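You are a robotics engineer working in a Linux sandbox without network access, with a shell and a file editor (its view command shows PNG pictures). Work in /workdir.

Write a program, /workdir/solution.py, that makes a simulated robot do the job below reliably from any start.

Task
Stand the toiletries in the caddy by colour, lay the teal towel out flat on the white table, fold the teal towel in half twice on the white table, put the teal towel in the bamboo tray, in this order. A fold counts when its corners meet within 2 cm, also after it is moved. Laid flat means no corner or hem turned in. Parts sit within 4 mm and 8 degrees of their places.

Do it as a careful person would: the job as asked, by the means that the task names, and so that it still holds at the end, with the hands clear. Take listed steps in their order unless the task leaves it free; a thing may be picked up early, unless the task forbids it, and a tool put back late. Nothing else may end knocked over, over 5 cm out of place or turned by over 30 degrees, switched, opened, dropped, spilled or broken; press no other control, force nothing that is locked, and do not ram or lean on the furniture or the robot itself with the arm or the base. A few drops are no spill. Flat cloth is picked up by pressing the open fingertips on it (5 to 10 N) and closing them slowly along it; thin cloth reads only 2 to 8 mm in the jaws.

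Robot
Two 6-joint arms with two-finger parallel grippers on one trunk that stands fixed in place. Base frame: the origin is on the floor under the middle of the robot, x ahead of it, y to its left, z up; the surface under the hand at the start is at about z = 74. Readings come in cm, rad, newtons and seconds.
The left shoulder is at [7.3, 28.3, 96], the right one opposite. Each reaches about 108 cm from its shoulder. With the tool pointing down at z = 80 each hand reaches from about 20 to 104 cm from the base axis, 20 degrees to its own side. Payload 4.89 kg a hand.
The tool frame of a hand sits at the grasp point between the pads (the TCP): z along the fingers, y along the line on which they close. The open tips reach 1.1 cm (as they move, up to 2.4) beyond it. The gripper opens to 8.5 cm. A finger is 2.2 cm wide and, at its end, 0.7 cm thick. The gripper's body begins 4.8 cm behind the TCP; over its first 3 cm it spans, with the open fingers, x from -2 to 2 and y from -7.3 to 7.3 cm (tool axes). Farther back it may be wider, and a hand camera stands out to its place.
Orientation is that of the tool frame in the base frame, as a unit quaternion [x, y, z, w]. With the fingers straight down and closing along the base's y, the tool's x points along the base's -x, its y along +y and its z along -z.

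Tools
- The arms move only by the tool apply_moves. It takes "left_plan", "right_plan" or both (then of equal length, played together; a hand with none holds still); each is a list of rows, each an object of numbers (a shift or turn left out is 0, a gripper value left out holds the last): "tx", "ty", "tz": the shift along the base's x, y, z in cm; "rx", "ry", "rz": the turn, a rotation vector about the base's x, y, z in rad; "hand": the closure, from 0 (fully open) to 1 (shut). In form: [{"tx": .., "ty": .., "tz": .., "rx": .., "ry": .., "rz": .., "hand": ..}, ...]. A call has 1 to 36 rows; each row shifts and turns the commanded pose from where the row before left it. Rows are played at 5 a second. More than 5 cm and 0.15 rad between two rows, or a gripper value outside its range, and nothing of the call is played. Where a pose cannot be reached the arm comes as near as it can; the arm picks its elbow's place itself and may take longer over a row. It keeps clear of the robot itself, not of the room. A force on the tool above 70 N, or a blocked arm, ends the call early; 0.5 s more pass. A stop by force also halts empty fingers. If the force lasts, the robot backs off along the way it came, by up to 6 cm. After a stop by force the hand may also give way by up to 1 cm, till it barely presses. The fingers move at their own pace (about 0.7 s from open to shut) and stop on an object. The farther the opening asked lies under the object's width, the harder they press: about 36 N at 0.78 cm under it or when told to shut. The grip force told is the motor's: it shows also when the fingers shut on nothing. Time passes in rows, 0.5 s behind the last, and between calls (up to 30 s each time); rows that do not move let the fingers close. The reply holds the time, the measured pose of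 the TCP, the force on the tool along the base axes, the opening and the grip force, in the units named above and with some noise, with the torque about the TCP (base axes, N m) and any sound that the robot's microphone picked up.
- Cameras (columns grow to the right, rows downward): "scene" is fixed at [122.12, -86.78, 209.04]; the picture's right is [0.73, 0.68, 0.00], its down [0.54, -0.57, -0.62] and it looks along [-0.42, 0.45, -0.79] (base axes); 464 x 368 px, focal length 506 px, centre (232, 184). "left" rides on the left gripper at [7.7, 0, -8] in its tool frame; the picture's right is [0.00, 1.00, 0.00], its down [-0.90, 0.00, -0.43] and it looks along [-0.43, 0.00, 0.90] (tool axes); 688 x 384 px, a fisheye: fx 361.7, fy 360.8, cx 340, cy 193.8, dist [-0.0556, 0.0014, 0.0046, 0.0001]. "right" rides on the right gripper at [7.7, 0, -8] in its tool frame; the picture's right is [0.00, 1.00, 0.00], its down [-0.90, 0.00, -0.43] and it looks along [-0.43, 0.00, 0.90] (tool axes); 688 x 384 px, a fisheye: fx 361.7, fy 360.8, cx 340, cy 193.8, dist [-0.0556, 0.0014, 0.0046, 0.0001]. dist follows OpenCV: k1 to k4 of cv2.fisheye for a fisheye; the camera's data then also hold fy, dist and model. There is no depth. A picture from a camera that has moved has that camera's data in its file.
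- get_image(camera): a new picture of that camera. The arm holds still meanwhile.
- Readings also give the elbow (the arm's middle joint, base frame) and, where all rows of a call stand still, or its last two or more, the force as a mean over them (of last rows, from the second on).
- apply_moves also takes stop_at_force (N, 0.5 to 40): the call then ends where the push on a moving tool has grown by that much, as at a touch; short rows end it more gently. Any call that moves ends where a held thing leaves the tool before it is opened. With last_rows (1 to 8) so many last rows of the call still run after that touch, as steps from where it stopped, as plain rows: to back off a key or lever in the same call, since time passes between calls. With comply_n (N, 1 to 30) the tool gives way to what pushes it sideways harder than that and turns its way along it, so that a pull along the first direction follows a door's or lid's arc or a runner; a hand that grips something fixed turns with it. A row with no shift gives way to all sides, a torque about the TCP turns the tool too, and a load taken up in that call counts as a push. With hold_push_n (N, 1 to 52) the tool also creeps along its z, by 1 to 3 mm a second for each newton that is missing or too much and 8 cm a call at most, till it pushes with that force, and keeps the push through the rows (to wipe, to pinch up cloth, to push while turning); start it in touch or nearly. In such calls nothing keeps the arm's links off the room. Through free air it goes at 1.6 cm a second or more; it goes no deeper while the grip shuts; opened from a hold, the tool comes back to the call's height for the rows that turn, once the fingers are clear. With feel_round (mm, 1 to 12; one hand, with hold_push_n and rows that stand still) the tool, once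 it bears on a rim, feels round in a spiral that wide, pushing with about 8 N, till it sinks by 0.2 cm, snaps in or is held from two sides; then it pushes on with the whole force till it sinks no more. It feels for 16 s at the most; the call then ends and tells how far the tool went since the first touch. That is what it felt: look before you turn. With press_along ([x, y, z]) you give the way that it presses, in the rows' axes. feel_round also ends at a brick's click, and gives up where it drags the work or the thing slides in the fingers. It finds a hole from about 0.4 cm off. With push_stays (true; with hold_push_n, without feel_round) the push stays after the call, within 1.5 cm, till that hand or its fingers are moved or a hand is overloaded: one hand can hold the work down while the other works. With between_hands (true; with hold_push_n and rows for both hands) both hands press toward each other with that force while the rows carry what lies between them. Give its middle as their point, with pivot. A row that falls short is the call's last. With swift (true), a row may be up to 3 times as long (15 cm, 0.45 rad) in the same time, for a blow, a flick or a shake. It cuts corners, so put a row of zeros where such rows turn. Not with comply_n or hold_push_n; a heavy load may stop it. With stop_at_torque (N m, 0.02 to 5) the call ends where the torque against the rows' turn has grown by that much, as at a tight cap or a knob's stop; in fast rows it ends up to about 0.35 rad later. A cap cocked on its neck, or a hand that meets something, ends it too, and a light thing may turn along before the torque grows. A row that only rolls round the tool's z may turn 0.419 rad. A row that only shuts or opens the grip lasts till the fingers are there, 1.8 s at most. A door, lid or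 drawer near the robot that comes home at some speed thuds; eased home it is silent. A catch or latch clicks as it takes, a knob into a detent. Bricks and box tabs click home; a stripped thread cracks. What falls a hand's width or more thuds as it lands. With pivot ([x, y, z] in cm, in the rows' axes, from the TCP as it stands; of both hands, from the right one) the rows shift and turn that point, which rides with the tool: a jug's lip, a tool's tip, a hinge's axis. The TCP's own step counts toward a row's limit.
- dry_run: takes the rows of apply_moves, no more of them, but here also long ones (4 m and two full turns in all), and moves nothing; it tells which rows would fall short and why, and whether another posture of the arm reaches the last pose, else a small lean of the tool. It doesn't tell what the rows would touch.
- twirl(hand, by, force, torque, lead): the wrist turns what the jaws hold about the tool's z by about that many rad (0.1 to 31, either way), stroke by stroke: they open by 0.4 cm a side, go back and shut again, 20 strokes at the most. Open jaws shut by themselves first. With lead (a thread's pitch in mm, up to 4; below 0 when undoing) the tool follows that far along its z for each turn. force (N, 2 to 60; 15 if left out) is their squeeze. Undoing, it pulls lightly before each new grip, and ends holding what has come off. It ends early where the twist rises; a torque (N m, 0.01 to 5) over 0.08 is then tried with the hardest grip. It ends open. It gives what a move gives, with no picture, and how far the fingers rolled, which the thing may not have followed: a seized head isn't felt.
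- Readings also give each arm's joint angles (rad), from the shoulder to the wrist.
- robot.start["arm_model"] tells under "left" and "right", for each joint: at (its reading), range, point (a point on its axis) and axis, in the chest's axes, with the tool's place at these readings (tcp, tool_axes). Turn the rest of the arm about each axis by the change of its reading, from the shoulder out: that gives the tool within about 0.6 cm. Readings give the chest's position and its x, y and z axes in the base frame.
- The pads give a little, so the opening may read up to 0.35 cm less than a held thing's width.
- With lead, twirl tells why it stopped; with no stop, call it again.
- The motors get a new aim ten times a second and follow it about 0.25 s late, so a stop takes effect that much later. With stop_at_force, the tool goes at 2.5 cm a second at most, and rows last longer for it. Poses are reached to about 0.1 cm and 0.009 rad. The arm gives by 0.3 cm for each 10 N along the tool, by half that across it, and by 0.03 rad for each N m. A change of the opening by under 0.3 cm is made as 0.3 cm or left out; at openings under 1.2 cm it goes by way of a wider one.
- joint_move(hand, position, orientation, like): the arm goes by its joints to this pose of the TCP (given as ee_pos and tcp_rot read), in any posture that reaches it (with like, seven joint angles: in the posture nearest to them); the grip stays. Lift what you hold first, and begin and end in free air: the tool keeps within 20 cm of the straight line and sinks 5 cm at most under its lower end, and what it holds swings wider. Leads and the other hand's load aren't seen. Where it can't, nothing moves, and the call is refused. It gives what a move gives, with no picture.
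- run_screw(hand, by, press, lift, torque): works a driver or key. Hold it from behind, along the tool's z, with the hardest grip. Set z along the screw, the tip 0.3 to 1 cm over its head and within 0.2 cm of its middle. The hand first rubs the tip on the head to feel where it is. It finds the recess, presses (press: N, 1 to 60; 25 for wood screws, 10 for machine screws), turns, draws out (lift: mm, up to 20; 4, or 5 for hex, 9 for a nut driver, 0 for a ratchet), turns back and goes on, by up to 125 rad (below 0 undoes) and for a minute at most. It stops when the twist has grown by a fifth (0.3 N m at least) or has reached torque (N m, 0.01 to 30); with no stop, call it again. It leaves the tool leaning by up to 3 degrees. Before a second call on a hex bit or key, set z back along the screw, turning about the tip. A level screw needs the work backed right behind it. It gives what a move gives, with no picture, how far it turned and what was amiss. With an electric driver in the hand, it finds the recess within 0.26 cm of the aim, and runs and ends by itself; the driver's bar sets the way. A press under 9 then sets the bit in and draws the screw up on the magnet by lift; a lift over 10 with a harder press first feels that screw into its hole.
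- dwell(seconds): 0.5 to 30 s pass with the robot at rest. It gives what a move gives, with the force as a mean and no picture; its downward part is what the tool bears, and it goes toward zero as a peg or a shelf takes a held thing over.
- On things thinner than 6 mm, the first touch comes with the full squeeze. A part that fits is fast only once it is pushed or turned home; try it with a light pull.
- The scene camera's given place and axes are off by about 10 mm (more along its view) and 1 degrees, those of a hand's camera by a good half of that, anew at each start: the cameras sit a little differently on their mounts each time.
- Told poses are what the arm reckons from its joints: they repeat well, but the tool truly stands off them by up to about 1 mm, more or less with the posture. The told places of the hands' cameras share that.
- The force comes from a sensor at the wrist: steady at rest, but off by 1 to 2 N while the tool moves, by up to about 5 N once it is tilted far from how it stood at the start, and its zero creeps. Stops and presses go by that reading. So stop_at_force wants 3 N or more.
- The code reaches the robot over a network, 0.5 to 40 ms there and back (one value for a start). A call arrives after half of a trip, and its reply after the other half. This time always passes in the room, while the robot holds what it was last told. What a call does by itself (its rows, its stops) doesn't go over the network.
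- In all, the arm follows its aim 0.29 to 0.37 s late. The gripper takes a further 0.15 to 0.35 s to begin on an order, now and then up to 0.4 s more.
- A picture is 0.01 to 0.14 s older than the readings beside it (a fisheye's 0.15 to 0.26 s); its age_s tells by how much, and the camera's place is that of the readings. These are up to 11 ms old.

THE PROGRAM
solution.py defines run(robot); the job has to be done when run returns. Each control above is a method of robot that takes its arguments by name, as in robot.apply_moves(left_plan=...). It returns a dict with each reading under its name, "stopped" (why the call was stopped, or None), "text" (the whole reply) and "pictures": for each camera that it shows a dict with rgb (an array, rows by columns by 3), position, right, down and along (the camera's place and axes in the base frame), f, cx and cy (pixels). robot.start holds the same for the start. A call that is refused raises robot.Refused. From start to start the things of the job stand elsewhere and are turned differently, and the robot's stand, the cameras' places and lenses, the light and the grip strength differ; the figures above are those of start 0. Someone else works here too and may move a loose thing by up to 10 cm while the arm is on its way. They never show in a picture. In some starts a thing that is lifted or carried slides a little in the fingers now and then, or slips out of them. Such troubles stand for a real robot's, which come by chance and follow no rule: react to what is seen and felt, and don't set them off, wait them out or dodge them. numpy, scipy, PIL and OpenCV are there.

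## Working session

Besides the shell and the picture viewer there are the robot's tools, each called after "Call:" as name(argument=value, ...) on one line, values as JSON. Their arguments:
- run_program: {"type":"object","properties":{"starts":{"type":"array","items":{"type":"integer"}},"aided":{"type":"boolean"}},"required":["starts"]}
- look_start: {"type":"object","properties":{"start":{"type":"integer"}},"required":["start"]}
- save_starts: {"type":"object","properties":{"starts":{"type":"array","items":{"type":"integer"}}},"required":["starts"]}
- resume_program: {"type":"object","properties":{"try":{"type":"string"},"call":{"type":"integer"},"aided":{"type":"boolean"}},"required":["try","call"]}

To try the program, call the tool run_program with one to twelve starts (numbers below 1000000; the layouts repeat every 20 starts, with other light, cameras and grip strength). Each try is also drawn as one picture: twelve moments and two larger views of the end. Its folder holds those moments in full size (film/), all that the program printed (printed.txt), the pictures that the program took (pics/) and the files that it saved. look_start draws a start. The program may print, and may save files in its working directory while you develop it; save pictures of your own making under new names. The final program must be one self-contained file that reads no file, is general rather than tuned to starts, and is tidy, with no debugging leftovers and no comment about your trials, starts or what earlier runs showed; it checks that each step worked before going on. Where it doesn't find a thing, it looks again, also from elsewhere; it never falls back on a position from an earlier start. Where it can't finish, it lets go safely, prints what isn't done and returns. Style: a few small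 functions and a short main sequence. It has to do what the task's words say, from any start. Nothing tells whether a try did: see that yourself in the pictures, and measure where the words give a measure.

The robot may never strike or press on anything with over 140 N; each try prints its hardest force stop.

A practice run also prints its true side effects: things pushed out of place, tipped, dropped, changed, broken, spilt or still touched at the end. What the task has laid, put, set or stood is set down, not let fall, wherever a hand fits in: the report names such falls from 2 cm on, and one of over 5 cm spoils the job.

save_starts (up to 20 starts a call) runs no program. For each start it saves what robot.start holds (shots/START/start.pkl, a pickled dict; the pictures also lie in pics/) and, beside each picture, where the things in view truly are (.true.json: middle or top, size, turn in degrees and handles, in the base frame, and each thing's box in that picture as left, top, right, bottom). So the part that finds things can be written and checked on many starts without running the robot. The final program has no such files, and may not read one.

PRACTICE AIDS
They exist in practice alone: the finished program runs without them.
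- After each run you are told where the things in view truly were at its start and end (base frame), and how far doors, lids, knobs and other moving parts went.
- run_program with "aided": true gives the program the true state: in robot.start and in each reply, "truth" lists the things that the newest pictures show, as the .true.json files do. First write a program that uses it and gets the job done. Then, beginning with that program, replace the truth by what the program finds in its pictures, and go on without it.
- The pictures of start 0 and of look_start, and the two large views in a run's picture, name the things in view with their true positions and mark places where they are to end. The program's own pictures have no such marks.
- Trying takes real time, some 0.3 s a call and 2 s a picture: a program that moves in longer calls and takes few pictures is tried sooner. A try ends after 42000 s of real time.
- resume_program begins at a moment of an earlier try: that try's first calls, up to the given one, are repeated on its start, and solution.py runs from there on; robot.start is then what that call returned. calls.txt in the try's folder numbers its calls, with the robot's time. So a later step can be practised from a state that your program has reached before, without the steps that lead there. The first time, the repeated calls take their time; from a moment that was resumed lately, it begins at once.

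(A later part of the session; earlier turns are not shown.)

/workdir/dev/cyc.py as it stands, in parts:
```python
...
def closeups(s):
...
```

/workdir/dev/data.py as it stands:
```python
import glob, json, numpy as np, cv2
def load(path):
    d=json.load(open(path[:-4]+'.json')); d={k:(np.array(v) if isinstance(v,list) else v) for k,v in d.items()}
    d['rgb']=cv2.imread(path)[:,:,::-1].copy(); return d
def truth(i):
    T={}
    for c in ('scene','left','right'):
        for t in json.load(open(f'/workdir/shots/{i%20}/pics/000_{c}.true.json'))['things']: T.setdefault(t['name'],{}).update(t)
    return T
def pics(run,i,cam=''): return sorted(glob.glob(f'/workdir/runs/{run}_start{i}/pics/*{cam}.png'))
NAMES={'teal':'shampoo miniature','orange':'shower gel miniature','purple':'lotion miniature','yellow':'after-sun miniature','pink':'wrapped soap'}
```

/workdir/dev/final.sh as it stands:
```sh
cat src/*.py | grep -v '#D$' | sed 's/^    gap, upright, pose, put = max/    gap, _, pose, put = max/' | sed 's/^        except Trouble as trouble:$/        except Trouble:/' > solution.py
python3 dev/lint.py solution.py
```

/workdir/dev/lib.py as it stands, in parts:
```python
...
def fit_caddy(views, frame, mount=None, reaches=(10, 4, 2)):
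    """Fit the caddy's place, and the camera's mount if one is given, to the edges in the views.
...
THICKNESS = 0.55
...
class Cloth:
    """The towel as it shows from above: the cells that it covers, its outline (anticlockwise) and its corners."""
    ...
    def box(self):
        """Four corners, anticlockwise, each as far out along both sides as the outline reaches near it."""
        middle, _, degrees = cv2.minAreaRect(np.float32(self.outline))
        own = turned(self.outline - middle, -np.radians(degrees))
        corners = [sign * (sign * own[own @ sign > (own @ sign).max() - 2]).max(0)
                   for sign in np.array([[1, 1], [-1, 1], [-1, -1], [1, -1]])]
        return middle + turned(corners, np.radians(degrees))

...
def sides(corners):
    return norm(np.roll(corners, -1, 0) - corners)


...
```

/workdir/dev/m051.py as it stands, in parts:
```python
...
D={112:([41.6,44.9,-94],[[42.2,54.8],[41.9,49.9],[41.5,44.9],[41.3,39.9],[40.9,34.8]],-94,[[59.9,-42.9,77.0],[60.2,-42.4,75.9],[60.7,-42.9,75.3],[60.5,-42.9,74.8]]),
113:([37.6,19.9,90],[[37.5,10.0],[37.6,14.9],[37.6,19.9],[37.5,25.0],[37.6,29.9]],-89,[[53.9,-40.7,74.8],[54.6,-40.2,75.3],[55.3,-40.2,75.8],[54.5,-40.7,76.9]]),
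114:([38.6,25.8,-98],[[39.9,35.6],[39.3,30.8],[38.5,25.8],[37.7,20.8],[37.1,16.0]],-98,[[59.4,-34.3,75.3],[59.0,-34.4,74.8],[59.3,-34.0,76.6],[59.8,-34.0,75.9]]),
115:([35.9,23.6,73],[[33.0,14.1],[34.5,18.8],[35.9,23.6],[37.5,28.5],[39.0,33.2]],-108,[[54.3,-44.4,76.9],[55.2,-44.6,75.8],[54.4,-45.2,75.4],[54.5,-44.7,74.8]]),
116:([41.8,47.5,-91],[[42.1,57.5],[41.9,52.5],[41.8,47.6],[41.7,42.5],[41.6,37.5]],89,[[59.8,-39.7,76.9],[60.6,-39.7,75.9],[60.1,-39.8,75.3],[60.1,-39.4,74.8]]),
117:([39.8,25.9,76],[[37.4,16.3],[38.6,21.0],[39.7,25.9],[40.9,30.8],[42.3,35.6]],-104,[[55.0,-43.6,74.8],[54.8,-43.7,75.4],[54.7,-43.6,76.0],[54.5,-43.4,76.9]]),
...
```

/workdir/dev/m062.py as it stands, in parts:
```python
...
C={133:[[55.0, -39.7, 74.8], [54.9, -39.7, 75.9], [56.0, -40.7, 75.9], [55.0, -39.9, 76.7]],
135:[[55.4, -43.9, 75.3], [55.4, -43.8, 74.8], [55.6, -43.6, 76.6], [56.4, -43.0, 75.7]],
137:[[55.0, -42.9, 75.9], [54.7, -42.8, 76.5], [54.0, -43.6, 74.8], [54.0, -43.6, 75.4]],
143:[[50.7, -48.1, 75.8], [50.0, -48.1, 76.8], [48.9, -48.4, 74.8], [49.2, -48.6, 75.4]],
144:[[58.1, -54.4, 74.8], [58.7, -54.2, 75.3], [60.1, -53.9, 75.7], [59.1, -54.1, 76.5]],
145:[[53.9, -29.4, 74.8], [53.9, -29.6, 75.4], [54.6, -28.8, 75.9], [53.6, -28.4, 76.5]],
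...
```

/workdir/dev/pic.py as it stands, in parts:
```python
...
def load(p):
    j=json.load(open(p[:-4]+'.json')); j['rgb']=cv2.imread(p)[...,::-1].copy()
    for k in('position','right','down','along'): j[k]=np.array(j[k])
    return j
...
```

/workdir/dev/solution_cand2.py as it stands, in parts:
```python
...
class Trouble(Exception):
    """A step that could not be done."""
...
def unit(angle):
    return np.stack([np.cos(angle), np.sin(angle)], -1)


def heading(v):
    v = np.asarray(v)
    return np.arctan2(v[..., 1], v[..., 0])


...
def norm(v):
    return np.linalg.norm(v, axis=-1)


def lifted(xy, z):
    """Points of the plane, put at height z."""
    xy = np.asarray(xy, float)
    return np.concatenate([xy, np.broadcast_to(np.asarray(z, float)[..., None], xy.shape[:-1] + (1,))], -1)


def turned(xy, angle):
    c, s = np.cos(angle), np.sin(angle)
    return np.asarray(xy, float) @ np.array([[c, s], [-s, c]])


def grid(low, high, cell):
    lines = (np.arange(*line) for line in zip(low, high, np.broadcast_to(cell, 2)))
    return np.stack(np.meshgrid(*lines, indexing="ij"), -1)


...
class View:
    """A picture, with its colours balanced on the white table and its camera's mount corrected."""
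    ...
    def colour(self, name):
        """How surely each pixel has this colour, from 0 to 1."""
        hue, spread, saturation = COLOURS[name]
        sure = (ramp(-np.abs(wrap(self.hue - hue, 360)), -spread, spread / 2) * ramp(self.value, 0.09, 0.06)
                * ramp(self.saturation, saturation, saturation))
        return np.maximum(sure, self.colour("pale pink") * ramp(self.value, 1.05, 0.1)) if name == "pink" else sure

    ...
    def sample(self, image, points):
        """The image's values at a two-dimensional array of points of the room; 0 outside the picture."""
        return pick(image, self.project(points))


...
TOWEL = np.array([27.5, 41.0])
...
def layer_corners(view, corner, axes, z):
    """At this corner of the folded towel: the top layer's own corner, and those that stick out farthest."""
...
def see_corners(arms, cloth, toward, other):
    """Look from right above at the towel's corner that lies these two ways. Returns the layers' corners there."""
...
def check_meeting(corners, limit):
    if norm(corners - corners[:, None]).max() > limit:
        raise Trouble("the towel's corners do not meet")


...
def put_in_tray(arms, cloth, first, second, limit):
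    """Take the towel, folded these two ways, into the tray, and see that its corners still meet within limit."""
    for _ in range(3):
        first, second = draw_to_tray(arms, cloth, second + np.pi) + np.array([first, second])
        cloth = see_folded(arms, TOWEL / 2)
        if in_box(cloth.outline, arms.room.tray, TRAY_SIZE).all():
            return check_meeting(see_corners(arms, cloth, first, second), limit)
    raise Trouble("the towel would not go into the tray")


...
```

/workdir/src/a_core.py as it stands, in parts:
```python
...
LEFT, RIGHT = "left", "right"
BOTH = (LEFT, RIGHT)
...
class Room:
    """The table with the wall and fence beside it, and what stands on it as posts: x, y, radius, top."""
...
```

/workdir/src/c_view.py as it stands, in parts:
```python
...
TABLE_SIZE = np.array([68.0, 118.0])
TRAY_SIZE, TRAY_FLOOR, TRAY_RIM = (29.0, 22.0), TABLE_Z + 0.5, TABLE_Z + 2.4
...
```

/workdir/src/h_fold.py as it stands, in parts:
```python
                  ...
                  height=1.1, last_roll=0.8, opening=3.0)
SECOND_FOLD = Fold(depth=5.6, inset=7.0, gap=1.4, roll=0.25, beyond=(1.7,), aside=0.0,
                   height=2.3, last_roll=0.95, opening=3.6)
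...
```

```bash
cd /workdir && sh dev/final.sh; cat runs/064_start144/log.txt | cut -c1-330 | tail -n +8; python dev/zs13.py
```

```text
unused globals: []
longest line 134 lines 1780
31/367    both 0.41 False [ 0.46 -2.4  -0.  ] tilt90
35/373 yellow lies [-0.02 -0.01 -0.  ] tilt90 gap -1.72 [46.45 22.81 74.82 -1.36 -0.4   0.  ] [60.   10.   77.4  -1.5   1.17  0.  ]
35/373    clear [-0.09 -0.09 -0.3  -1.25 -0.87 -0.11 -2.38 -0.09 -0.3  -1.25 -0.87 -0.11  0.19  0.2  -0.1  -1.1  -0.64  0.18 -2.4   0.2  -0.1  -1.1  -0.64  0.18  0.48  0.49  0.12 -0.89 -0.39  0.48 -2.41  0.49  0.12 -0.89 -0.39  0.48] [45.78 23.59 76.4   0.    0.    0.  ]
49/401    both 0.62 False [-0.03  0.04 -0.  ] tilt90
53/408    both 0.61 False [-0.07  0.09 -0.  ] tilt90
57/414 yellow lies [-0.02 -0.05 -0.  ] tilt90 gap -0.27 [47.85 22.36 74.98  1.78 -0.6   0.  ] [60.   10.   74.98  1.5  -0.6   0.  ]
57/414    clear [ 1.19  1.15 -0.03 -0.01  1.23 -2.23  1.19  1.15 -0.03 -0.01  1.23  1.13  1.49  1.45  0.26  0.24  1.49 -2.18  1.49  1.45  0.26  0.24  1.49  1.43  1.6   1.6   0.55  0.5   1.6  -2.13  1.6   1.6   0.55  0.5   1.6   1.6 ] [47.2  23.02 76.4   0.26  0.    0.  ]
71/443    both 0.57 False [ 0.45 -2.19 -0.  ] tilt90
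75/446 yellow lies [ 0.03  0.05 -0.  ] tilt90 gap -0.16 [48.99 22.56 74.82 -1.37 -0.4   0.  ] [65.   10.   77.4  -1.5   1.17  0.  ]
79/454    over 0.61 [-0.06  0.21 -0.  ] tilt90
81/461    grip 2.76 2.8
83/467    carried [12 12  6  6  6  6  6  6  6  1  1  1  1  1  1] 2.76 [65.03  9.95 79.47 -1.5   1.17  0.01]
94/485    both 0.66 True [ 0.01 -0.02  0.  ]
102/494    both 0.65 True [ 0.   -0.02  0.  ]
102/494 yellow [ 0.   -0.02  0.  ] gap 1.59 [65.2   9.38 78.2  -1.05  0.    0.  ] [41.44 18.08 79.   -1.05  0.    0.  ] 2.8
106/498    over 0.68 [ 0.01 -0.07  0.  ]
108/505    grip 2.76 2.8
110/510    carried [1 1 1 1 1 1 1 1 1 1 1 1 1 1 6 6 6 6 6 6] 2.76 [41.47 18.13 84.4  -1.04  0.    0.  ]
113/512    look 2.6 [62]
113/512    caddy 62 [ 0.03 -0.03 -0.23]
116/522    down -2.82 (array([ 0.02, -0.03,  0.8 ]), 0, '')
123/532    caddy 72 [ 0.01  0.04 -0.23]
123/532    seated [1. 1. 1. 1. 1. 1. 1. 1. 1. 1. 1. 1. 1. 1. 1. 1. 1. 1.] [ 0.42 -0.03  0.  ] 0.29 0.38 (array([0.04, 0.07, 0.8 ]), 0, '')
126/536 wall 178
2check: seen-true 0.4274770312722411 1.4647143766012611  overshoot seen-true 0.25131608548889023 0.4804501769662457
drag shifts [ 0.07 -0.26 -0.74] [0.21 0.29 0.47] all [-0.23 -0.74 -1.15] [0.39 0.54 0.51]
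ov2 [0.02 0.45] 0.58 of 0.63
L3 [-18.63   0.92] 0.44 of 0.63
L3,Lt [-24.77   0.78   0.46] 0.37 of 0.63
ov2,L3 [-17.62   0.3    0.85] 0.41 of 0.63
ov2,L3-L2 [-25.58   0.15   0.5    0.73] 0.39 of 0.63
all [-26.92   0.1    0.39  -0.06   0.66   0.33] 0.34 of 0.63
[[ 4.2   1.2   3.18  2.52  2.59  1.97  2.87  1.91  2.45  1.22 21.9  21.71]
 [ 3.    1.2   3.13 13.9   2.91  2.2   2.69  1.21  2.39  1.87 21.49 21.5 ]
 [ 3.    1.2   2.1   2.78  2.    2.58  2.    2.21  1.92  0.03 21.61 21.61]
 [ 4.2   1.2   2.19  2.42  2.11  2.3   1.74  0.25  1.7   1.41 21.6  21.2 ]
 [ 3.    1.2   1.77  1.26  1.77  1.25  1.5   1.32  1.5   0.3  21.81 21.59]
 [ 4.2   0.8   1.78  1.64  1.61  1.62  1.66  1.42  1.48  0.46 21.77 21.41]
 [ 3.    1.2   1.7   1.95  1.52  1.91  1.43  1.53  1.4  -0.01 21.29 21.71]
 [ 3.6   1.2   1.11  1.16  1.1   0.45  1.99  2.05  1.21 -0.7  21.21 21.43]
 [ 3.    0.8   1.14  1.15  1.11  0.82  1.22  1.09  1.2   0.5  21.51 21.04]
 [ 3.    0.8   1.23  1.59  1.2   1.44  1.62  2.02  1.2   0.06 21.38 21.45]
 [ 3.    0.8   1.24  0.89  1.2   0.87  1.21  0.73  1.2   0.6  21.43 21.2 ]
 [ 3.6   0.8   1.5   1.86  1.31  1.68  1.27  1.26  1.19  0.08 21.8  21.03]
 [ 3.6   0.8   1.91  1.83  1.9   1.81  1.51  1.57  1.1  -0.4  21.6  21.39]
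 [ 3.    0.8   1.46  1.68  1.2   1.32  1.25  1.27  1.09  0.08 21.4  20.84]
 [ 4.2   0.8   1.6   1.78  1.6   1.78  1.3   1.75  1.01 -0.29 21.6  21.03]
 [ 3.6   1.2   1.75  2.    1.39  1.73  2.23  1.6   0.9  -0.59 21.46 21.53]]
[20.23 20.89 21.41 21.53]
```

```bash
cd /workdir && python dev/cyc.py 062 133 135 137 143 145 146 147 148 150 151 144 149; python dev/cyc.py 051 $(ls -d runs/051_* | sed 's/.*start//'); cat dev/pic.py; cat dev/m051.py | tail -3; python dev/m051.py; python dev/cyc.py 062 149
```

```text
133 242f 372f 378f 405f 440T 639f 645f 671f 706T 884f 890f 1111f 1117f 1142f 1177T
135 542f 548f 572f 923f 929f 955f 990T
137 331f 337f 362f 398T 637f 643f 669f 704T
143 458f 464f 489f 677f 683f 709f 987f 993f 1019f 1053T 1292f 1298f 1323f 1358T
145 478f 485f 510f 545T
146 357f 364f 389f 424T
147 338f 344f 370f 406T
148 355f 361f 388f 423T 709f 716f 740f 879f 885f 911f 1050f 1056f 1080f 1115T 1235f 1241f 1265f 1300T
150 619f 625f 650f 870f 876f 900f 1141f 1147f 1172f 1207T 1371f 1680f 1686f 1711f 1745T
151 369f 375f 401f 436T
144 576f 582f 607f 642T
149 373f 380f 406f 712f 718f 743f 778T 965f 971f 996f 1031T
112 367f 374f 399f 434T
113 234f 366f 372f 398f 434T 649f 655f 680f 715T
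114 364f 371f 396f 432T
115 539f 545f 571f 606T
116 498f 504f 529f 565T
117 424f 928f 934f 959f 994T 1265f 1271f 1475f 1481f 1505f 1540T
118 355f 362f 387f 529f 535f 560f 595T
119 242f 551f 557f 582f 617T 893f 899f 923f 958T 1176f 1182f 1207f 1241T
120 365f 465T 471f 496f 528T
121 395f 401f 426f 649f 655f 681f 716T 925f 931f 957f 1177f 1183f 1208f 1242T
122 219f 241f 382f 388f 413f 449T
123 980f 987f 1012f 1051T 1355f 1361f 1913f 1919f 1943f 1982T 2144f 2150f 2174f 2212T 2471f 2477f 2501f 2540T 2790f 2796f 2820f 2859T 3027f 3033f 3058f 3096T 3234f 3240f 3265f 3303T
import sys,glob,json,re,numpy as np,cv2
sys.path.insert(0,'/workdir/dev')
def pics(d):
    """call number -> picture path"""
    calls=[int(l.split()[0]) for l in open(d+'/calls.txt') if 'get_image' in l]
    ps=sorted([p for p in glob.glob(d+'/pics/*.png') if not p.split('/')[-1].startswith('000')],key=lambda p:int(p.split('/')[-1].split('_')[0]))
    assert len(ps)<=len(calls)+0,(len(ps),len(calls))
    return dict(zip(calls,ps))
def load(p):
    j=json.load(open(p[:-4]+'.json')); j['rgb']=cv2.imread(p)[...,::-1].copy()
    for k in('position','right','down','along'): j[k]=np.array(j[k])
    return j
def mounts(d):
    m={}
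    for l in open(d+'/log.txt'):
        if ' cal ' in l:
            a=re.findall(r'\[([^\]]*)\]',l); m[l.split()[2]]=np.r_[np.array(a[0].split(),float),np.radians(np.array(a[1].split(),float))]
    return m
if __name__=='__main__':
    d='/workdir/runs/'+sys.argv[1]; P=pics(d); out=[]
    for a in sys.argv[2:]:
        k=min(P,key=lambda c:abs(c-int(a))); im=cv2.imread(P[k]); cv2.putText(im,str(k)+P[k].split('_')[-1][:1],(50,20),0,.6,(0,0,255),2); out.append(im)
    while len(out)%2: out.append(out[0]*0)
    cv2.imwrite('/workdir/dev/m.png',np.vstack([np.hstack(out[i:i+2]) for i in range(0,len(out),2)]))
    a=np.radians(c[2]); pl=np.array(c[:2])+np.outer([-10,-5,0,5,10],[np.cos(a),np.sin(a)])
    k=np.array(k); k=k[np.argsort(k[:,2])]
    print(s,"item off %.2f"%np.linalg.norm(pl-it,axis=1).max(),"soap turn",(so-c[2]+90)%180-90,"corners level %.2f"%np.linalg.norm(k[:,None,:2]-k[:,:2],axis=-1).max(),"3D %.2f"%np.linalg.norm(k[:,None]-k,axis=-1).max(),"gaps",np.diff(k[:,2]).round(1))
112 item off 0.12 soap turn 0 corners level 0.80 3D 2.28 gaps [0.5 0.6 1.1]
113 item off 0.14 soap turn 1 corners level 1.49 3D 2.18 gaps [0.5 0.5 1.1]
114 item off 0.21 soap turn 0 corners level 0.89 3D 1.87 gaps [0.5 0.6 0.7]
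115 item off 0.18 soap turn -1 corners level 1.00 3D 2.13 gaps [0.6 0.4 1.1]
116 item off 0.13 soap turn 0 corners level 0.80 3D 2.14 gaps [0.5 0.6 1. ]
117 item off 0.12 soap turn 0 corners level 0.54 3D 2.17 gaps [0.6 0.6 0.9]
118 item off 0.10 soap turn 0 corners level 0.86 3D 2.26 gaps [0.6 0.5 1.1]
119 item off 0.09 soap turn 0 corners level 1.28 3D 2.25 gaps [0.7 0.5 0.9]
120 item off 0.18 soap turn 0 corners level 0.91 3D 1.97 gaps [0.6 0.6 0.6]
121 item off 0.14 soap turn 0 corners level 1.43 3D 2.17 gaps [0.6 0.5 0.9]
122 item off 0.18 soap turn 0 corners level 0.73 3D 2.00 gaps [0.5 0.5 1. ]
123 item off 0.14 soap turn 1 corners level 1.21 3D 1.97 gaps [0.5 0.5 0.9]
149 373f 380f 406f 712f 718f 743f 778T 965f 971f 996f 1031T
```

View /workdir/dev/m.png

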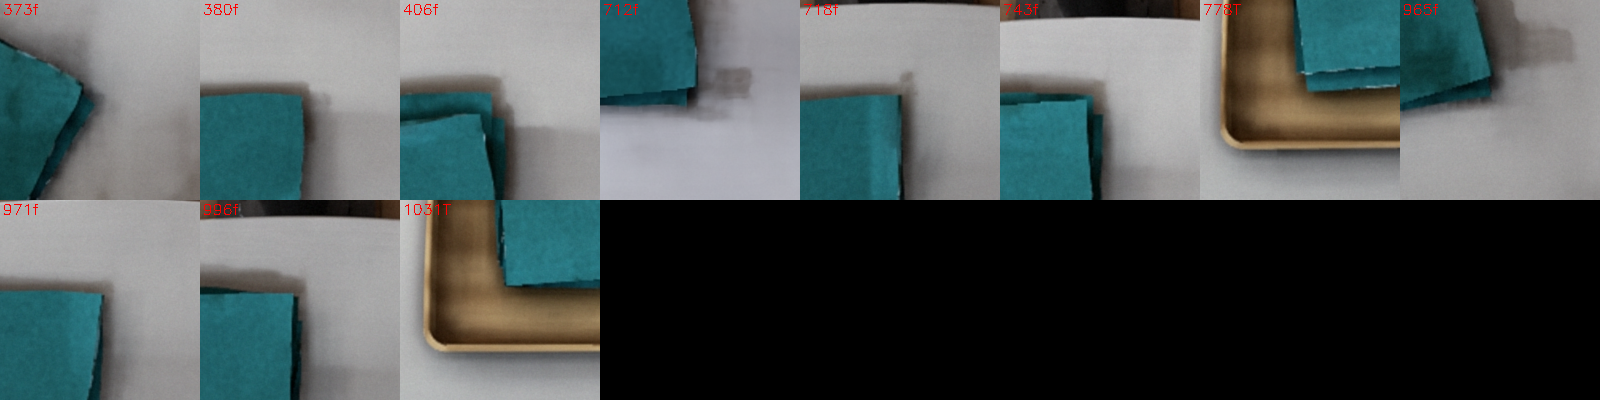

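```bash
cd /workdir && grep -n -A1 "^FIRST_FOLD\|^SECOND_FOLD\|^MEETING_LIMITS\|limit + " dev/solution_final1.py; cat > dev/t_47.py <<'E'
import sys; sys.argv=[sys.argv[0],sys.argv[1]]
src=open('dev/cyc.py').read().split('for s in map')[0]; exec(src)
from solution_cand2 import *
from pic import load
np.set_printoptions(precision=1,suppress=True,linewidth=200)
def meas(f,z):
    v=View(load(f[:-4]+'png')); j=v.picture
    # aim point
    zt=0.9*j['along']-0.43*j['down']; xt=-0.43*j['along']-0.9*j['down']; d=-0.33*xt+0.944*zt
    aim=(v.position+d*(z-v.position[2])/d[2])[:2]
    cells=aim+grid([-14,-14],[14,14],0.1); m=(v.sample(v.colour('teal'),lifted(cells,z))>0.5)
    g=np.gradient(ndimage.gaussian_filter(m*1.0,3)); w=np.hypot(*g)*(norm(cells-aim)<8); a=np.angle((w*np.exp(4j*np.arctan2(g[1],g[0]))).sum())/4
    out=aim-cells[m&(norm(cells-aim)<6)].mean(0); ax=unit(np.array([a,a+np.pi/2])); ax*=np.sign(ax@out)[:,None]
    return layer_corners(v,aim,ax,z),ax
import re
for d in sorted(glob.glob(f'runs/{sys.argv[1]}_*')):
    s=int(d.split('start')[1]); o=closeups(s); n=[int(f.split('/')[-1].split('_')[0]) for f,_,_ in o]
    for i in range(2,len(o)):
        if 20<n[i]-n[i-1]<31 and n[i-1]-n[i-2]<9:
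            try:
                p0,_=meas(o[i-2][0],75.0); p1,ax=meas(o[i-1][0],75.0); p2,_=meas(o[i][0],76.1)
            except Trouble: continue
            u=unit(heading(p1[0]-p0[0])); v=turned(u,np.pi/2); v*=np.sign(ax.sum(0)@v); B=np.array([u,v]).T
            low=p1-0.4*u; allp=np.vstack([low,p1,p2]); org=p1[1:].mean(0)
            t=''
            if i+1<len(o) and n[i+1]-n[i]<45:
                p3,_=meas(o[i+1][0],76.6); t='tray %.1f'%norm(p3-p3[:,None]).max()+(' END' if i+2==len(o) else '')
            print(s,n[i],'f1 %.1f %.1f'%(norm(p0-p0[:,None]).max(),norm(p1-p1[:,None]).max()),'l2',(p1[0]-org)@B,'top',(p2[0]-org)@B,'out',((p2[1:]-org)@B).max(0),'ov %.1f'%((p2@u).max()-(low@u).min()),'seen %.1f'%norm(allp-allp[:,None]).max(),t)
E
(python dev/t_47.py 051 > dev/o1.txt 2>&1 &) ; python dev/t_47.py 062; sleep 5; echo; cat dev/o1.txt
```

```text
1524:FIRST_FOLD = Fold(depth=3.8, inset=2.0, gap=0.8, roll=0.05, beyond=(0.9, 0.5), aside=0.8, height=1.1, opening=3.0)
1525:SECOND_FOLD = Fold(depth=4.7, inset=5.0, gap=1.1, roll=0.25, beyond=(1.8,), aside=0.0, height=1.5, opening=3.6)
1526-DRAG_DEPTH = 3.0
--
1684:MEETING_LIMITS = np.linspace(1.3, 2.0, 8)   # try by try, how far apart the corners that show may lie
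1685-
--
1711:    check_meeting(np.vstack([lowest, lower, see_corners(arms, cloth, first, second)]), limit + 0.4)
1712-    return cloth
133 405 f1 1.1 0.3 l2 [-0.  -0.1] top [-0.9 -1.2] out [0.5 0.1] ov 1.0 seen 1.5 tray 2.7
133 671 f1 1.9 0.1 l2 [ 0. -0.] top [ 0.6 -0.6] out [ 0.9 -0.4] ov 1.3 seen 1.4 tray 1.5
133 1142 f1 1.1 0.4 l2 [-0.2  0.1] top [-0.  0.] out [0.9 0. ] ov 1.5 seen 1.8 tray 1.4 END
135 572 f1 1.0 0.2 l2 [0. 0.] top [-2.5 -0.7] out [-0.1  0.3] ov 0.3 seen 2.6 
135 955 f1 1.5 0.3 l2 [-0.3 -0. ] top [ 0.2 -0.7] out [ 0.5 -0.4] ov 1.1 seen 1.3 tray 1.4 END
137 362 f1 1.4 0.7 l2 [ 0.1 -0.1] top [0.8 0.5] out [0.8 0.5] ov 1.6 seen 1.6 tray 1.7
137 669 f1 1.7 0.3 l2 [ 0.1 -0. ] top [ 0.4 -0.7] out [0.7 0.1] ov 1.2 seen 1.3 tray 1.3 END
143 489 f1 1.6 0.2 l2 [ 0. -0.] top [ 0.5 -1.4] out [0.9 0. ] ov 1.3 seen 1.8 
143 709 f1 1.6 0.2 l2 [ 0. -0.] top [ 0.6 -1.7] out [ 0.5 -0.1] ov 1.1 seen 2.0 
143 1019 f1 1.5 0.2 l2 [0.  0.1] top [-0.1  0.5] out [0.4 0.6] ov 0.9 seen 0.9 tray 2.5
143 1323 f1 1.5 0.2 l2 [-0.  0.] top [ 0.8 -0.5] out [ 1.2 -0.1] ov 1.6 seen 1.7 tray 1.0 END
144 607 f1 1.0 0.3 l2 [ 0.  -0.2] top [ 0.2 -0.2] out [0.7 0. ] ov 1.2 seen 1.2 tray 1.0 END
145 510 f1 1.5 0.3 l2 [ 0.1 -0.3] top [1.  0.4] out [1.1 0.4] ov 1.5 seen 1.6 tray 1.3 END
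146 389 f1 1.1 0.2 l2 [ 0.  -0.1] top [ 0.1 -0.5] out [ 0.7 -0.1] ov 1.2 seen 1.3 tray 1.0 END
147 370 f1 1.2 0.3 l2 [-0.1  0.1] top [0.1 0.7] out [0.7 0.6] ov 1.3 seen 1.3 tray 1.0 END
148 388 f1 1.4 0.3 l2 [-0.2 -0. ] top [-1.   0.1] out [0.4 0.1] ov 1.0 seen 1.4 tray 1.4
148 740 f1 1.7 2.0 l2 [ 0.5 -1.9] top [-0.6  0.3] out [-0.2  0.3] ov 0.2 seen 2.5 
148 911 f1 1.3 0.2 l2 [ 0. -0.] top [-4.6 -1.5] out [-0.5  0.1] ov -0.0 seen 4.9 
148 1080 f1 1.5 0.2 l2 [-0.1 -0.2] top [-1.  -0.2] out [-0.2 -0. ] ov 0.4 seen 1.1 tray 1.8
148 1265 f1 1.7 0.5 l2 [ 0.  -0.4] top [-0.6 -1.1] out [-0.  -0.1] ov 0.4 seen 1.2 tray 1.2 END
149 406 f1 1.6 0.3 l2 [-0. -0.] top [-0.1 -1.6] out [1.4 0.1] ov 1.9 seen 2.2 
149 743 f1 1.6 0.2 l2 [-0.  -0.2] top [ 0.5 -0.8] out [0.8 0.4] ov 1.3 seen 1.6 tray 1.5
149 996 f1 1.4 0.3 l2 [-0.  -0.2] top [ 1.2 -0.7] out [ 1.3 -0.2] ov 1.7 seen 1.9 tray 0.3 END
150 650 f1 1.7 0.7 l2 [ 0.2 -0.1] top [-7.1  0.5] out [-0.3  0. ] ov 0.4 seen 7.3 
150 900 f1 0.6 0.2 l2 [-0.1  0.1] top [-1.6  0.1] out [ 0.7 -0.1] ov 1.1 seen 2.3 
150 1172 f1 1.1 0.8 l2 [0.2 0. ] top [-0.9  0.2] out [ 0.6 -0.1] ov 1.4 seen 1.6 tray 2.8
150 1711 f1 1.3 0.2 l2 [ 0. -0.] top [-0.3  0.5] out [0.1 0.5] ov 0.5 seen 0.7 tray 1.1 END
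151 401 f1 1.7 0.3 l2 [-0.  -0.2] top [-0.1 -1.1] out [0.  0.3] ov 0.5 seen 1.5 tray 1.0 END

112 399 f1 1.6 0.3 l2 [-0.  -0.1] top [ 0.  -0.4] out [0.1 0.1] ov 0.5 seen 0.7 tray 1.0 END
113 398 f1 1.5 0.3 l2 [-0.   0.1] top [-0.1 -1.1] out [0.4 0.1] ov 0.9 seen 1.2 tray 1.4
113 680 f1 1.7 0.1 l2 [ 0. -0.] top [ 0.3 -0.6] out [0.7 0.2] ov 1.1 seen 1.1 tray 1.0 END
114 396 f1 0.1 0.2 l2 [ 0. -0.] top [0.  0.5] out [0.2 0.5] ov 0.6 seen 0.7 tray 0.5 END
115 571 f1 1.3 0.3 l2 [-0.   0.1] top [-0.2 -1.2] out [0.5 0.2] ov 1.0 seen 1.4 tray 1.2 END
116 529 f1 1.0 0.1 l2 [ 0. -0.] top [ 0.  -0.3] out [ 0.4 -0.1] ov 0.8 seen 0.9 tray 0.9 END
117 959 f1 0.9 0.2 l2 [-0.  -0.1] top [-0.3  0.1] out [0.3 0.1] ov 0.7 seen 0.8 tray 2.3
117 1505 f1 1.6 0.2 l2 [-0.1 -0.1] top [-0.5 -0.2] out [0.1 0.1] ov 0.6 seen 0.7 tray 0.5 END
118 387 f1 1.8 0.7 l2 [-0.  -0.5] top [1.5 0.3] out [1.6 0.4] ov 2.1 seen 2.2 
118 560 f1 1.3 0.4 l2 [ 0.  -0.2] top [-0.5 -0.3] out [0.4 0.5] ov 0.9 seen 1.0 tray 1.1 END
119 582 f1 1.6 0.2 l2 [-0.1  0. ] top [-0.3  0.2] out [0.3 0.2] ov 0.8 seen 1.6 tray 2.1
119 923 f1 0.9 0.2 l2 [-0.1 -0. ] top [ 0.3 -0. ] out [0.3 0. ] ov 0.8 seen 0.8 tray 2.8
119 1207 f1 1.3 0.3 l2 [0. 0.] top [-0.4  0.1] out [0.2 0.2] ov 0.7 seen 1.2 tray 0.9 END
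120 496 f1 1.7 0.7 l2 [ 0.1 -0.3] top [-0.3  0.2] out [0.2 0.7] ov 1.0 seen 1.1 tray 1.0 END
121 426 f1 1.8 0.3 l2 [ 0.1 -0. ] top [-0.7 -2.2] out [ 1.5 -0.1] ov 2.0 seen 2.6 
121 681 f1 1.9 0.7 l2 [ 0.2 -0.2] top [0.1 0.2] out [1.  0.2] ov 1.5 seen 1.8 tray 2.1
121 957 f1 1.3 2.1 l2 [ 0.7 -1.1] top [0.5 0.5] out [1.1 0.6] ov 1.9 seen 2.3 
121 1208 f1 1.6 0.2 l2 [ 0. -0.] top [ 0.3 -1. ] out [ 0.3 -0.1] ov 0.8 seen 1.3 tray 1.8 END
122 413 f1 1.7 0.1 l2 [-0. -0.] top [-0.6 -0.9] out [-0.2  0. ] ov 0.2 seen 1.0 tray 0.9 END
123 1012 f1 1.3 0.2 l2 [-0.  -0.1] top [-0.3 -0.9] out [0.4 0.1] ov 0.8 seen 1.0 tray 1.6
123 1943 f1 1.5 0.3 l2 [-0.1 -0.2] top [-0.2  0.4] out [0.1 0.7] ov 0.6 seen 1.0 tray 1.6
123 2174 f1 1.9 0.1 l2 [-0. -0.] top [ 0.  -1.2] out [0.4 0.3] ov 0.8 seen 1.7 tray 1.6
123 2501 f1 1.7 0.3 l2 [0. 0.] top [-1.  -0.9] out [0.6 0.1] ov 1.2 seen 1.7 tray 2.5
123 2820 f1 1.2 0.2 l2 [-0.   0.1] top [-0.4  0.3] out [0.6 0.3] ov 1.1 seen 1.5 tray 1.9
123 3058 f1 1.0 0.7 l2 [ 0.3 -0.2] top [ 0.3 -0.1] out [1.2 0.2] ov 1.8 seen 1.8 tray 2.8
123 3265 f1 1.7 0.1 l2 [-0. -0.] top [-0.3 -0.8] out [0.3 0.1] ov 0.7 seen 1.0 tray 1.4 END
```

```bash
cd /workdir && head -c 1200 dev/m051.py; grep -n "TRAY_SIZE" src/c_view.py; cat > dev/t_48.py <<'E'
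import sys; sys.argv=[sys.argv[0],sys.argv[1]]
exec(open('dev/t_47.py').read().split('import re')[0])
import types
if sys.argv[1]=='062': exec(open('dev/m062.py').read().split('for s,c')[0])
else:
    ns={}; exec(open('dev/m051.py').read().split('\nfor ')[0],ns); D=[v for k,v in ns.items() if isinstance(v,dict) and 112 in v][0]; C={s:v[-1] for s,v in D.items()}
for d in sorted(glob.glob(f'runs/{sys.argv[1]}_*')):
    s=int(d.split('start')[1]); o=closeups(s); T=truth(s%20); num=lambda f:int(f.split('/')[-1].split('_')[0])
    fs=sorted(glob.glob(d+'/pics/*.png'),key=num); fr=np.r_[T['caddy']['centre'][:2],np.radians(T['caddy']['yaw'])]; M={}
    early=[f for f in fs if 12<num(f)<64]
    for h in BOTH:
        vs=[View(load(f)) for f in early if h in f][:4 if h==RIGHT else 5]; _,M[h],cnt=fit_caddy(vs,fr,np.zeros(6),(20,10,4,2))
        if sorted(cnt)[1]<80: print('cal?',s,h,cnt)
    room=Room(); c=np.array(T['white table']['top'][:2]); room.low,room.high=c-TABLE_SIZE/2,c+TABLE_SIZE/2
    n=num(o[-1][0]); vs=[View(load(f),M[f.split('_')[-1][:-4]]) for f in fs if n-15<num(f)<n and 'right' in f]
    cl=Cloth(room,vs[-2:],TRAY_FLOOR+0.1+3.75*THICKNESS/2); b=cl.box(); K=np.array(C[s]); K=K[np.argsort(K[:,2])]
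    i=norm(b-K[0,:2]).argmin(); j=min((i-1,i-3),key=lambda j:-norm(b[j]-b[i])); L=norm(b[j]-b[i]); u=(b[i]-b[j])/L
    print(s,len(vs),'L %.2f'%L,sides(b).round(2).tolist(),'true',(K[1:,:2]-K[0,:2])@u,'side',(K[1:,:2]-K[0,:2])@turned(u,np.pi/2)*np.sign((b[i]-b.mean(0))@turned(u,np.pi/2)),'D %.2f'%norm(K[:,None,:2]-K[:,:2]).max(),'corner from tray',b[i]-c+[15,37.5])
E
(python dev/t_48.py 051 > dev/o1.txt 2>&1 &) ; python dev/t_48.py 062; sleep 8; echo; cat dev/o1.txt
```

```text
import numpy as np
D={112:([41.6,44.9,-94],[[42.2,54.8],[41.9,49.9],[41.5,44.9],[41.3,39.9],[40.9,34.8]],-94,[[59.9,-42.9,77.0],[60.2,-42.4,75.9],[60.7,-42.9,75.3],[60.5,-42.9,74.8]]),
113:([37.6,19.9,90],[[37.5,10.0],[37.6,14.9],[37.6,19.9],[37.5,25.0],[37.6,29.9]],-89,[[53.9,-40.7,74.8],[54.6,-40.2,75.3],[55.3,-40.2,75.8],[54.5,-40.7,76.9]]),
114:([38.6,25.8,-98],[[39.9,35.6],[39.3,30.8],[38.5,25.8],[37.7,20.8],[37.1,16.0]],-98,[[59.4,-34.3,75.3],[59.0,-34.4,74.8],[59.3,-34.0,76.6],[59.8,-34.0,75.9]]),
115:([35.9,23.6,73],[[33.0,14.1],[34.5,18.8],[35.9,23.6],[37.5,28.5],[39.0,33.2]],-108,[[54.3,-44.4,76.9],[55.2,-44.6,75.8],[54.4,-45.2,75.4],[54.5,-44.7,74.8]]),
116:([41.8,47.5,-91],[[42.1,57.5],[41.9,52.5],[41.8,47.6],[41.7,42.5],[41.6,37.5]],89,[[59.8,-39.7,76.9],[60.6,-39.7,75.9],[60.1,-39.8,75.3],[60.1,-39.4,74.8]]),
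117:([39.8,25.9,76],[[37.4,16.3],[38.6,21.0],[39.7,25.9],[40.9,30.8],[42.3,35.6]],-104,[[55.0,-43.6,74.8],[54.8,-43.7,75.4],[54.7,-43.6,76.0],[54.5,-43.4,76.9]]),
118:([45.3,37.3,89],[[45.2,27.3],[45.2,32.2],[45.3,37.3],[45.4,42.4],[45.4,47.3]],-91,[[60.6,-48.3,75.4],[60.2,-47.9,74.8],[60.1,-48.4,77.0],[60.9,-48.4,75.9]]),
119:([36.1,18.3,101],[[38.1,8.5],[37.1,1158:TRAY_SIZE, TRAY_FLOOR, TRAY_RIM = (29.0, 22.0), TABLE_Z + 0.5, TABLE_Z + 2.4
180:        inside, near = (in_box(xy, np.zeros(3), np.add(TRAY_SIZE, by)) for by in (0, 5))
181:        return 2.0 * inside - near - 0.8 * in_box(xy, np.zeros(3), np.subtract(TRAY_SIZE, 6))
192:    ends = np.array([[1, 1], [-1, 1], [-1, -1], [1, -1]]) * np.subtract(TRAY_SIZE, 0.8) / 2
194:    return np.vstack([lifted(lifted(rim, 0.7), TRAY_RIM), box_posts(frame, TRAY_SIZE, TABLE_Z - 2, 3.0)])
133 2 L 21.20 [21.2, 14.22, 20.4, 14.18] true [-0.1  1.   0. ] side [-0.  -1.  -0.2] D 1.49 corner from tray [11.   8.1]
135 2 L 21.24 [20.01, 14.23, 21.24, 14.02] true [-0.   1.   0.2] side [ 0.1 -0.8 -0.2] D 1.35 corner from tray [11.2 -6.5]
137 2 L 21.20 [14.45, 21.2, 14.03, 19.86] true [0.  1.  0.7] side [-0.  -0.7 -0.8] D 1.22 corner from tray [10.2 -6.2]
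143 2 L 21.39 [20.21, 14.16, 21.39, 14.02] true [0.3 1.8 1.1] side [ 0.2 -0.3 -0.3] D 1.82 corner from tray [10.6 -5.9]
144 2 L 21.61 [13.99, 21.61, 13.8, 20.48] true [0.6 2.  1. ] side [-0.2 -0.6 -0.3] D 2.06 corner from tray [10.2 -6.8]
145 2 L 20.95 [20.95, 14.16, 20.25, 14.25] true [-0.   0.7 -0.3] side [-0.2  0.6  1. ] D 1.24 corner from tray [9.7 8.8]
146 2 L 21.05 [19.88, 14.11, 21.05, 13.87] true [ 0.2  0.5 -0.5] side [ 0.  -0.5 -0.5] D 1.02 corner from tray [11.7 -4. ]
147 2 L 21.12 [21.12, 14.04, 20.93, 14.52] true [-0.2  0.6 -0.1] side [0.  0.6 0.8] D 1.00 corner from tray [9.9 8.6]
148 2 L 20.90 [13.77, 20.09, 13.84, 20.9] true [-0.2  0.2 -0.9] side [-0.4 -0.4 -0.7] D 1.12 corner from tray [11.1  6.6]
149 2 L 21.60 [20.42, 14.41, 21.6, 13.41] true [0.6 2.  2. ] side [-0.2 -0.5 -0.7] D 2.12 corner from tray [10.4 -5.7]
150 2 L 21.63 [21.63, 13.92, 20.49, 14.04] true [0.6 1.  0.1] side [-0.   0.5  0.8] D 1.12 corner from tray [9.9 8.7]
151 2 L 21.49 [20.41, 14.0, 21.49, 13.6] true [1.  1.5 0.6] side [-0.1 -0.8 -0.6] D 1.75 corner from tray [11.1 -5.4]

112 2 L 20.62 [19.74, 14.61, 20.62, 13.81] true [ 0.2 -0.3 -0.6] side [ 0.  -0.5 -0. ] D 0.80 corner from tray [10.6 -5.7]
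113 2 L 21.40 [21.4, 13.86, 20.21, 13.8] true [0.7 1.4 0.6] side [0.5 0.5 0. ] D 1.49 corner from tray [10.2  7.3]
114 2 L 21.00 [21.0, 14.03, 20.69, 14.07] true [0.4 0.8 0.3] side [0.1 0.4 0.4] D 0.89 corner from tray [9.9 8.6]
115 2 L 20.83 [13.91, 20.83, 14.01, 19.59] true [-0.1  0.7 -0.2] side [ 0.5 -0.1 -0.3] D 1.00 corner from tray [10.1 -7.7]
116 2 L 20.79 [13.85, 20.79, 14.27, 19.82] true [ 0.   0.5 -0.3] side [0.4 0.3 0.3] D 0.80 corner from tray [10.7 -7.6]
117 2 L 20.40 [14.01, 20.4, 13.82, 19.8] true [-0.2 -0.3 -0.5] side [ 0.1  0.  -0.2] D 0.54 corner from tray [10.  -6.1]
118 2 L 20.83 [20.4, 13.82, 20.83, 14.05] true [ 0.4  0.7 -0.1] side [0.4 0.5 0.5] D 0.86 corner from tray [11.1 -6.1]
119 2 L 20.45 [20.45, 14.63, 20.58, 14.22] true [-0.1  0.  -0.7] side [ 0.3 -0.6  0.5] D 1.28 corner from tray [10.   9.2]
120 1 L 20.64 [19.74, 14.82, 20.64, 14.59] true [ 0.   0.1 -0.8] side [-0.  -0.1 -0.1] D 0.91 corner from tray [11.7 -4. ]
121 2 L 21.22 [20.22, 14.03, 21.22, 14.02] true [ 0.3  0.6 -0.8] side [ 0.1 -0.6 -0.3] D 1.43 corner from tray [11.8 -5.6]
122 2 L 20.82 [20.21, 13.94, 20.82, 14.03] true [ 0.3  0.6 -0.1] side [ 0.4 -0.1  0.1] D 0.73 corner from tray [11.3 -6.3]
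Traceback (most recent call last):
  File "/workdir/dev/t_48.py", line 13, in <module>
    if sorted(cnt)[1]<80: print('cal?',s,h,cnt)
       ~~~~~~~~~~~^^^
IndexError: list index out of range
```

```bash
cd /workdir && python - <<'E'
p='src/h_fold.py'; s=open(p).read()
s=s.replace("beyond=(1.7,)","beyond=(1.25,)")
open(p,'w').write(s)
p='src/i_main.py'; s=open(p).read()
old='''        raise Trouble("the towel's corners do not meet")
'''
assert old in s
s=s.replace(old,old+'''

def check_overhang(cloth, limit):
    """Upper layers that overhang hide the lower corners, but make the folded towel longer by half as much."""
    if 2 * sides(cloth.box()).max() - TOWEL[1] - 0.4 > limit:
        raise Trouble("the towel's upper layers overhang")
''')
old='''            return check_meeting(see_corners(arms, cloth, first, second), limit)'''
assert old in s
s=s.replace(old,'''            check_overhang(cloth, limit)
'''+old)
open(p,'w').write(s)
E
sh dev/final.sh; cp solution.py dev/solution_cand3.py; diff dev/solution_cand2.py solution.py; python -c "import solution"; grep -n "log(\|DEBUG\|open(" solution.py | grep -v "np.log"
```

```text
unused globals: []
longest line 134 lines 1787
188,189c188,189
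<     def free_gap(self, xy):
<         """How far these points of the table are from its edges and from all that stands on it."""
---
>     def free_gap(self, xy, but=()):
>         """How far these points of the table are from its edges and from what stands on it."""
191c191
<         posts = np.vstack(list(self.posts.values()))
---
>         posts = np.vstack([posts for name, posts in self.posts.items() if name not in but])
1093,1095c1093,1095
<     room.posts.pop(item.name)
<     away = ways[np.argmax(room.free_gap(middle[:2] + 2 * ways))]
<     poses = np.array([posed(middle[:2] - 0.5 * away, middle[2] + 1, wrap(heading(away) + turn)) for turn in (0, np.pi)])
---
>     away = ways[np.argmax(room.free_gap(middle[:2] + 2 * ways, (item.name, "towel")))]
>     backs, turns = np.array(list(itertools.product((0.5, 0.2, -0.1), np.arange(12) * np.pi / 6))).T
>     poses = posed(middle[:2] - np.outer(backs, away), middle[2] + 1, wrap(heading(away) + turns))
1097,1098c1097
<     pose = poses[np.argmax(gaps - 0.1 * np.abs(poses[:, 3]))]
<     remember(room, item.name, item)
---
>     pose = poses[np.argmax(np.minimum(gaps, -0.2) + 0.3 * (backs - np.abs(np.sin(turns))) - 0.01 * np.abs(poses[:, 3]))]
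1533c1532
< SECOND_FOLD = Fold(depth=5.6, inset=7.0, gap=1.4, roll=0.25, beyond=(1.7,), aside=0.0,
---
> SECOND_FOLD = Fold(depth=5.6, inset=7.0, gap=1.4, roll=0.25, beyond=(1.25,), aside=0.0,
1690a1690,1695
> def check_overhang(cloth, limit):
>     """Upper layers that overhang hide the lower corners, but make the folded towel longer by half as much."""
>     if 2 * sides(cloth.box()).max() - TOWEL[1] - 0.4 > limit:
>         raise Trouble("the towel's upper layers overhang")
> 
> 
1730a1736
>             check_overhang(cloth, limit)
```

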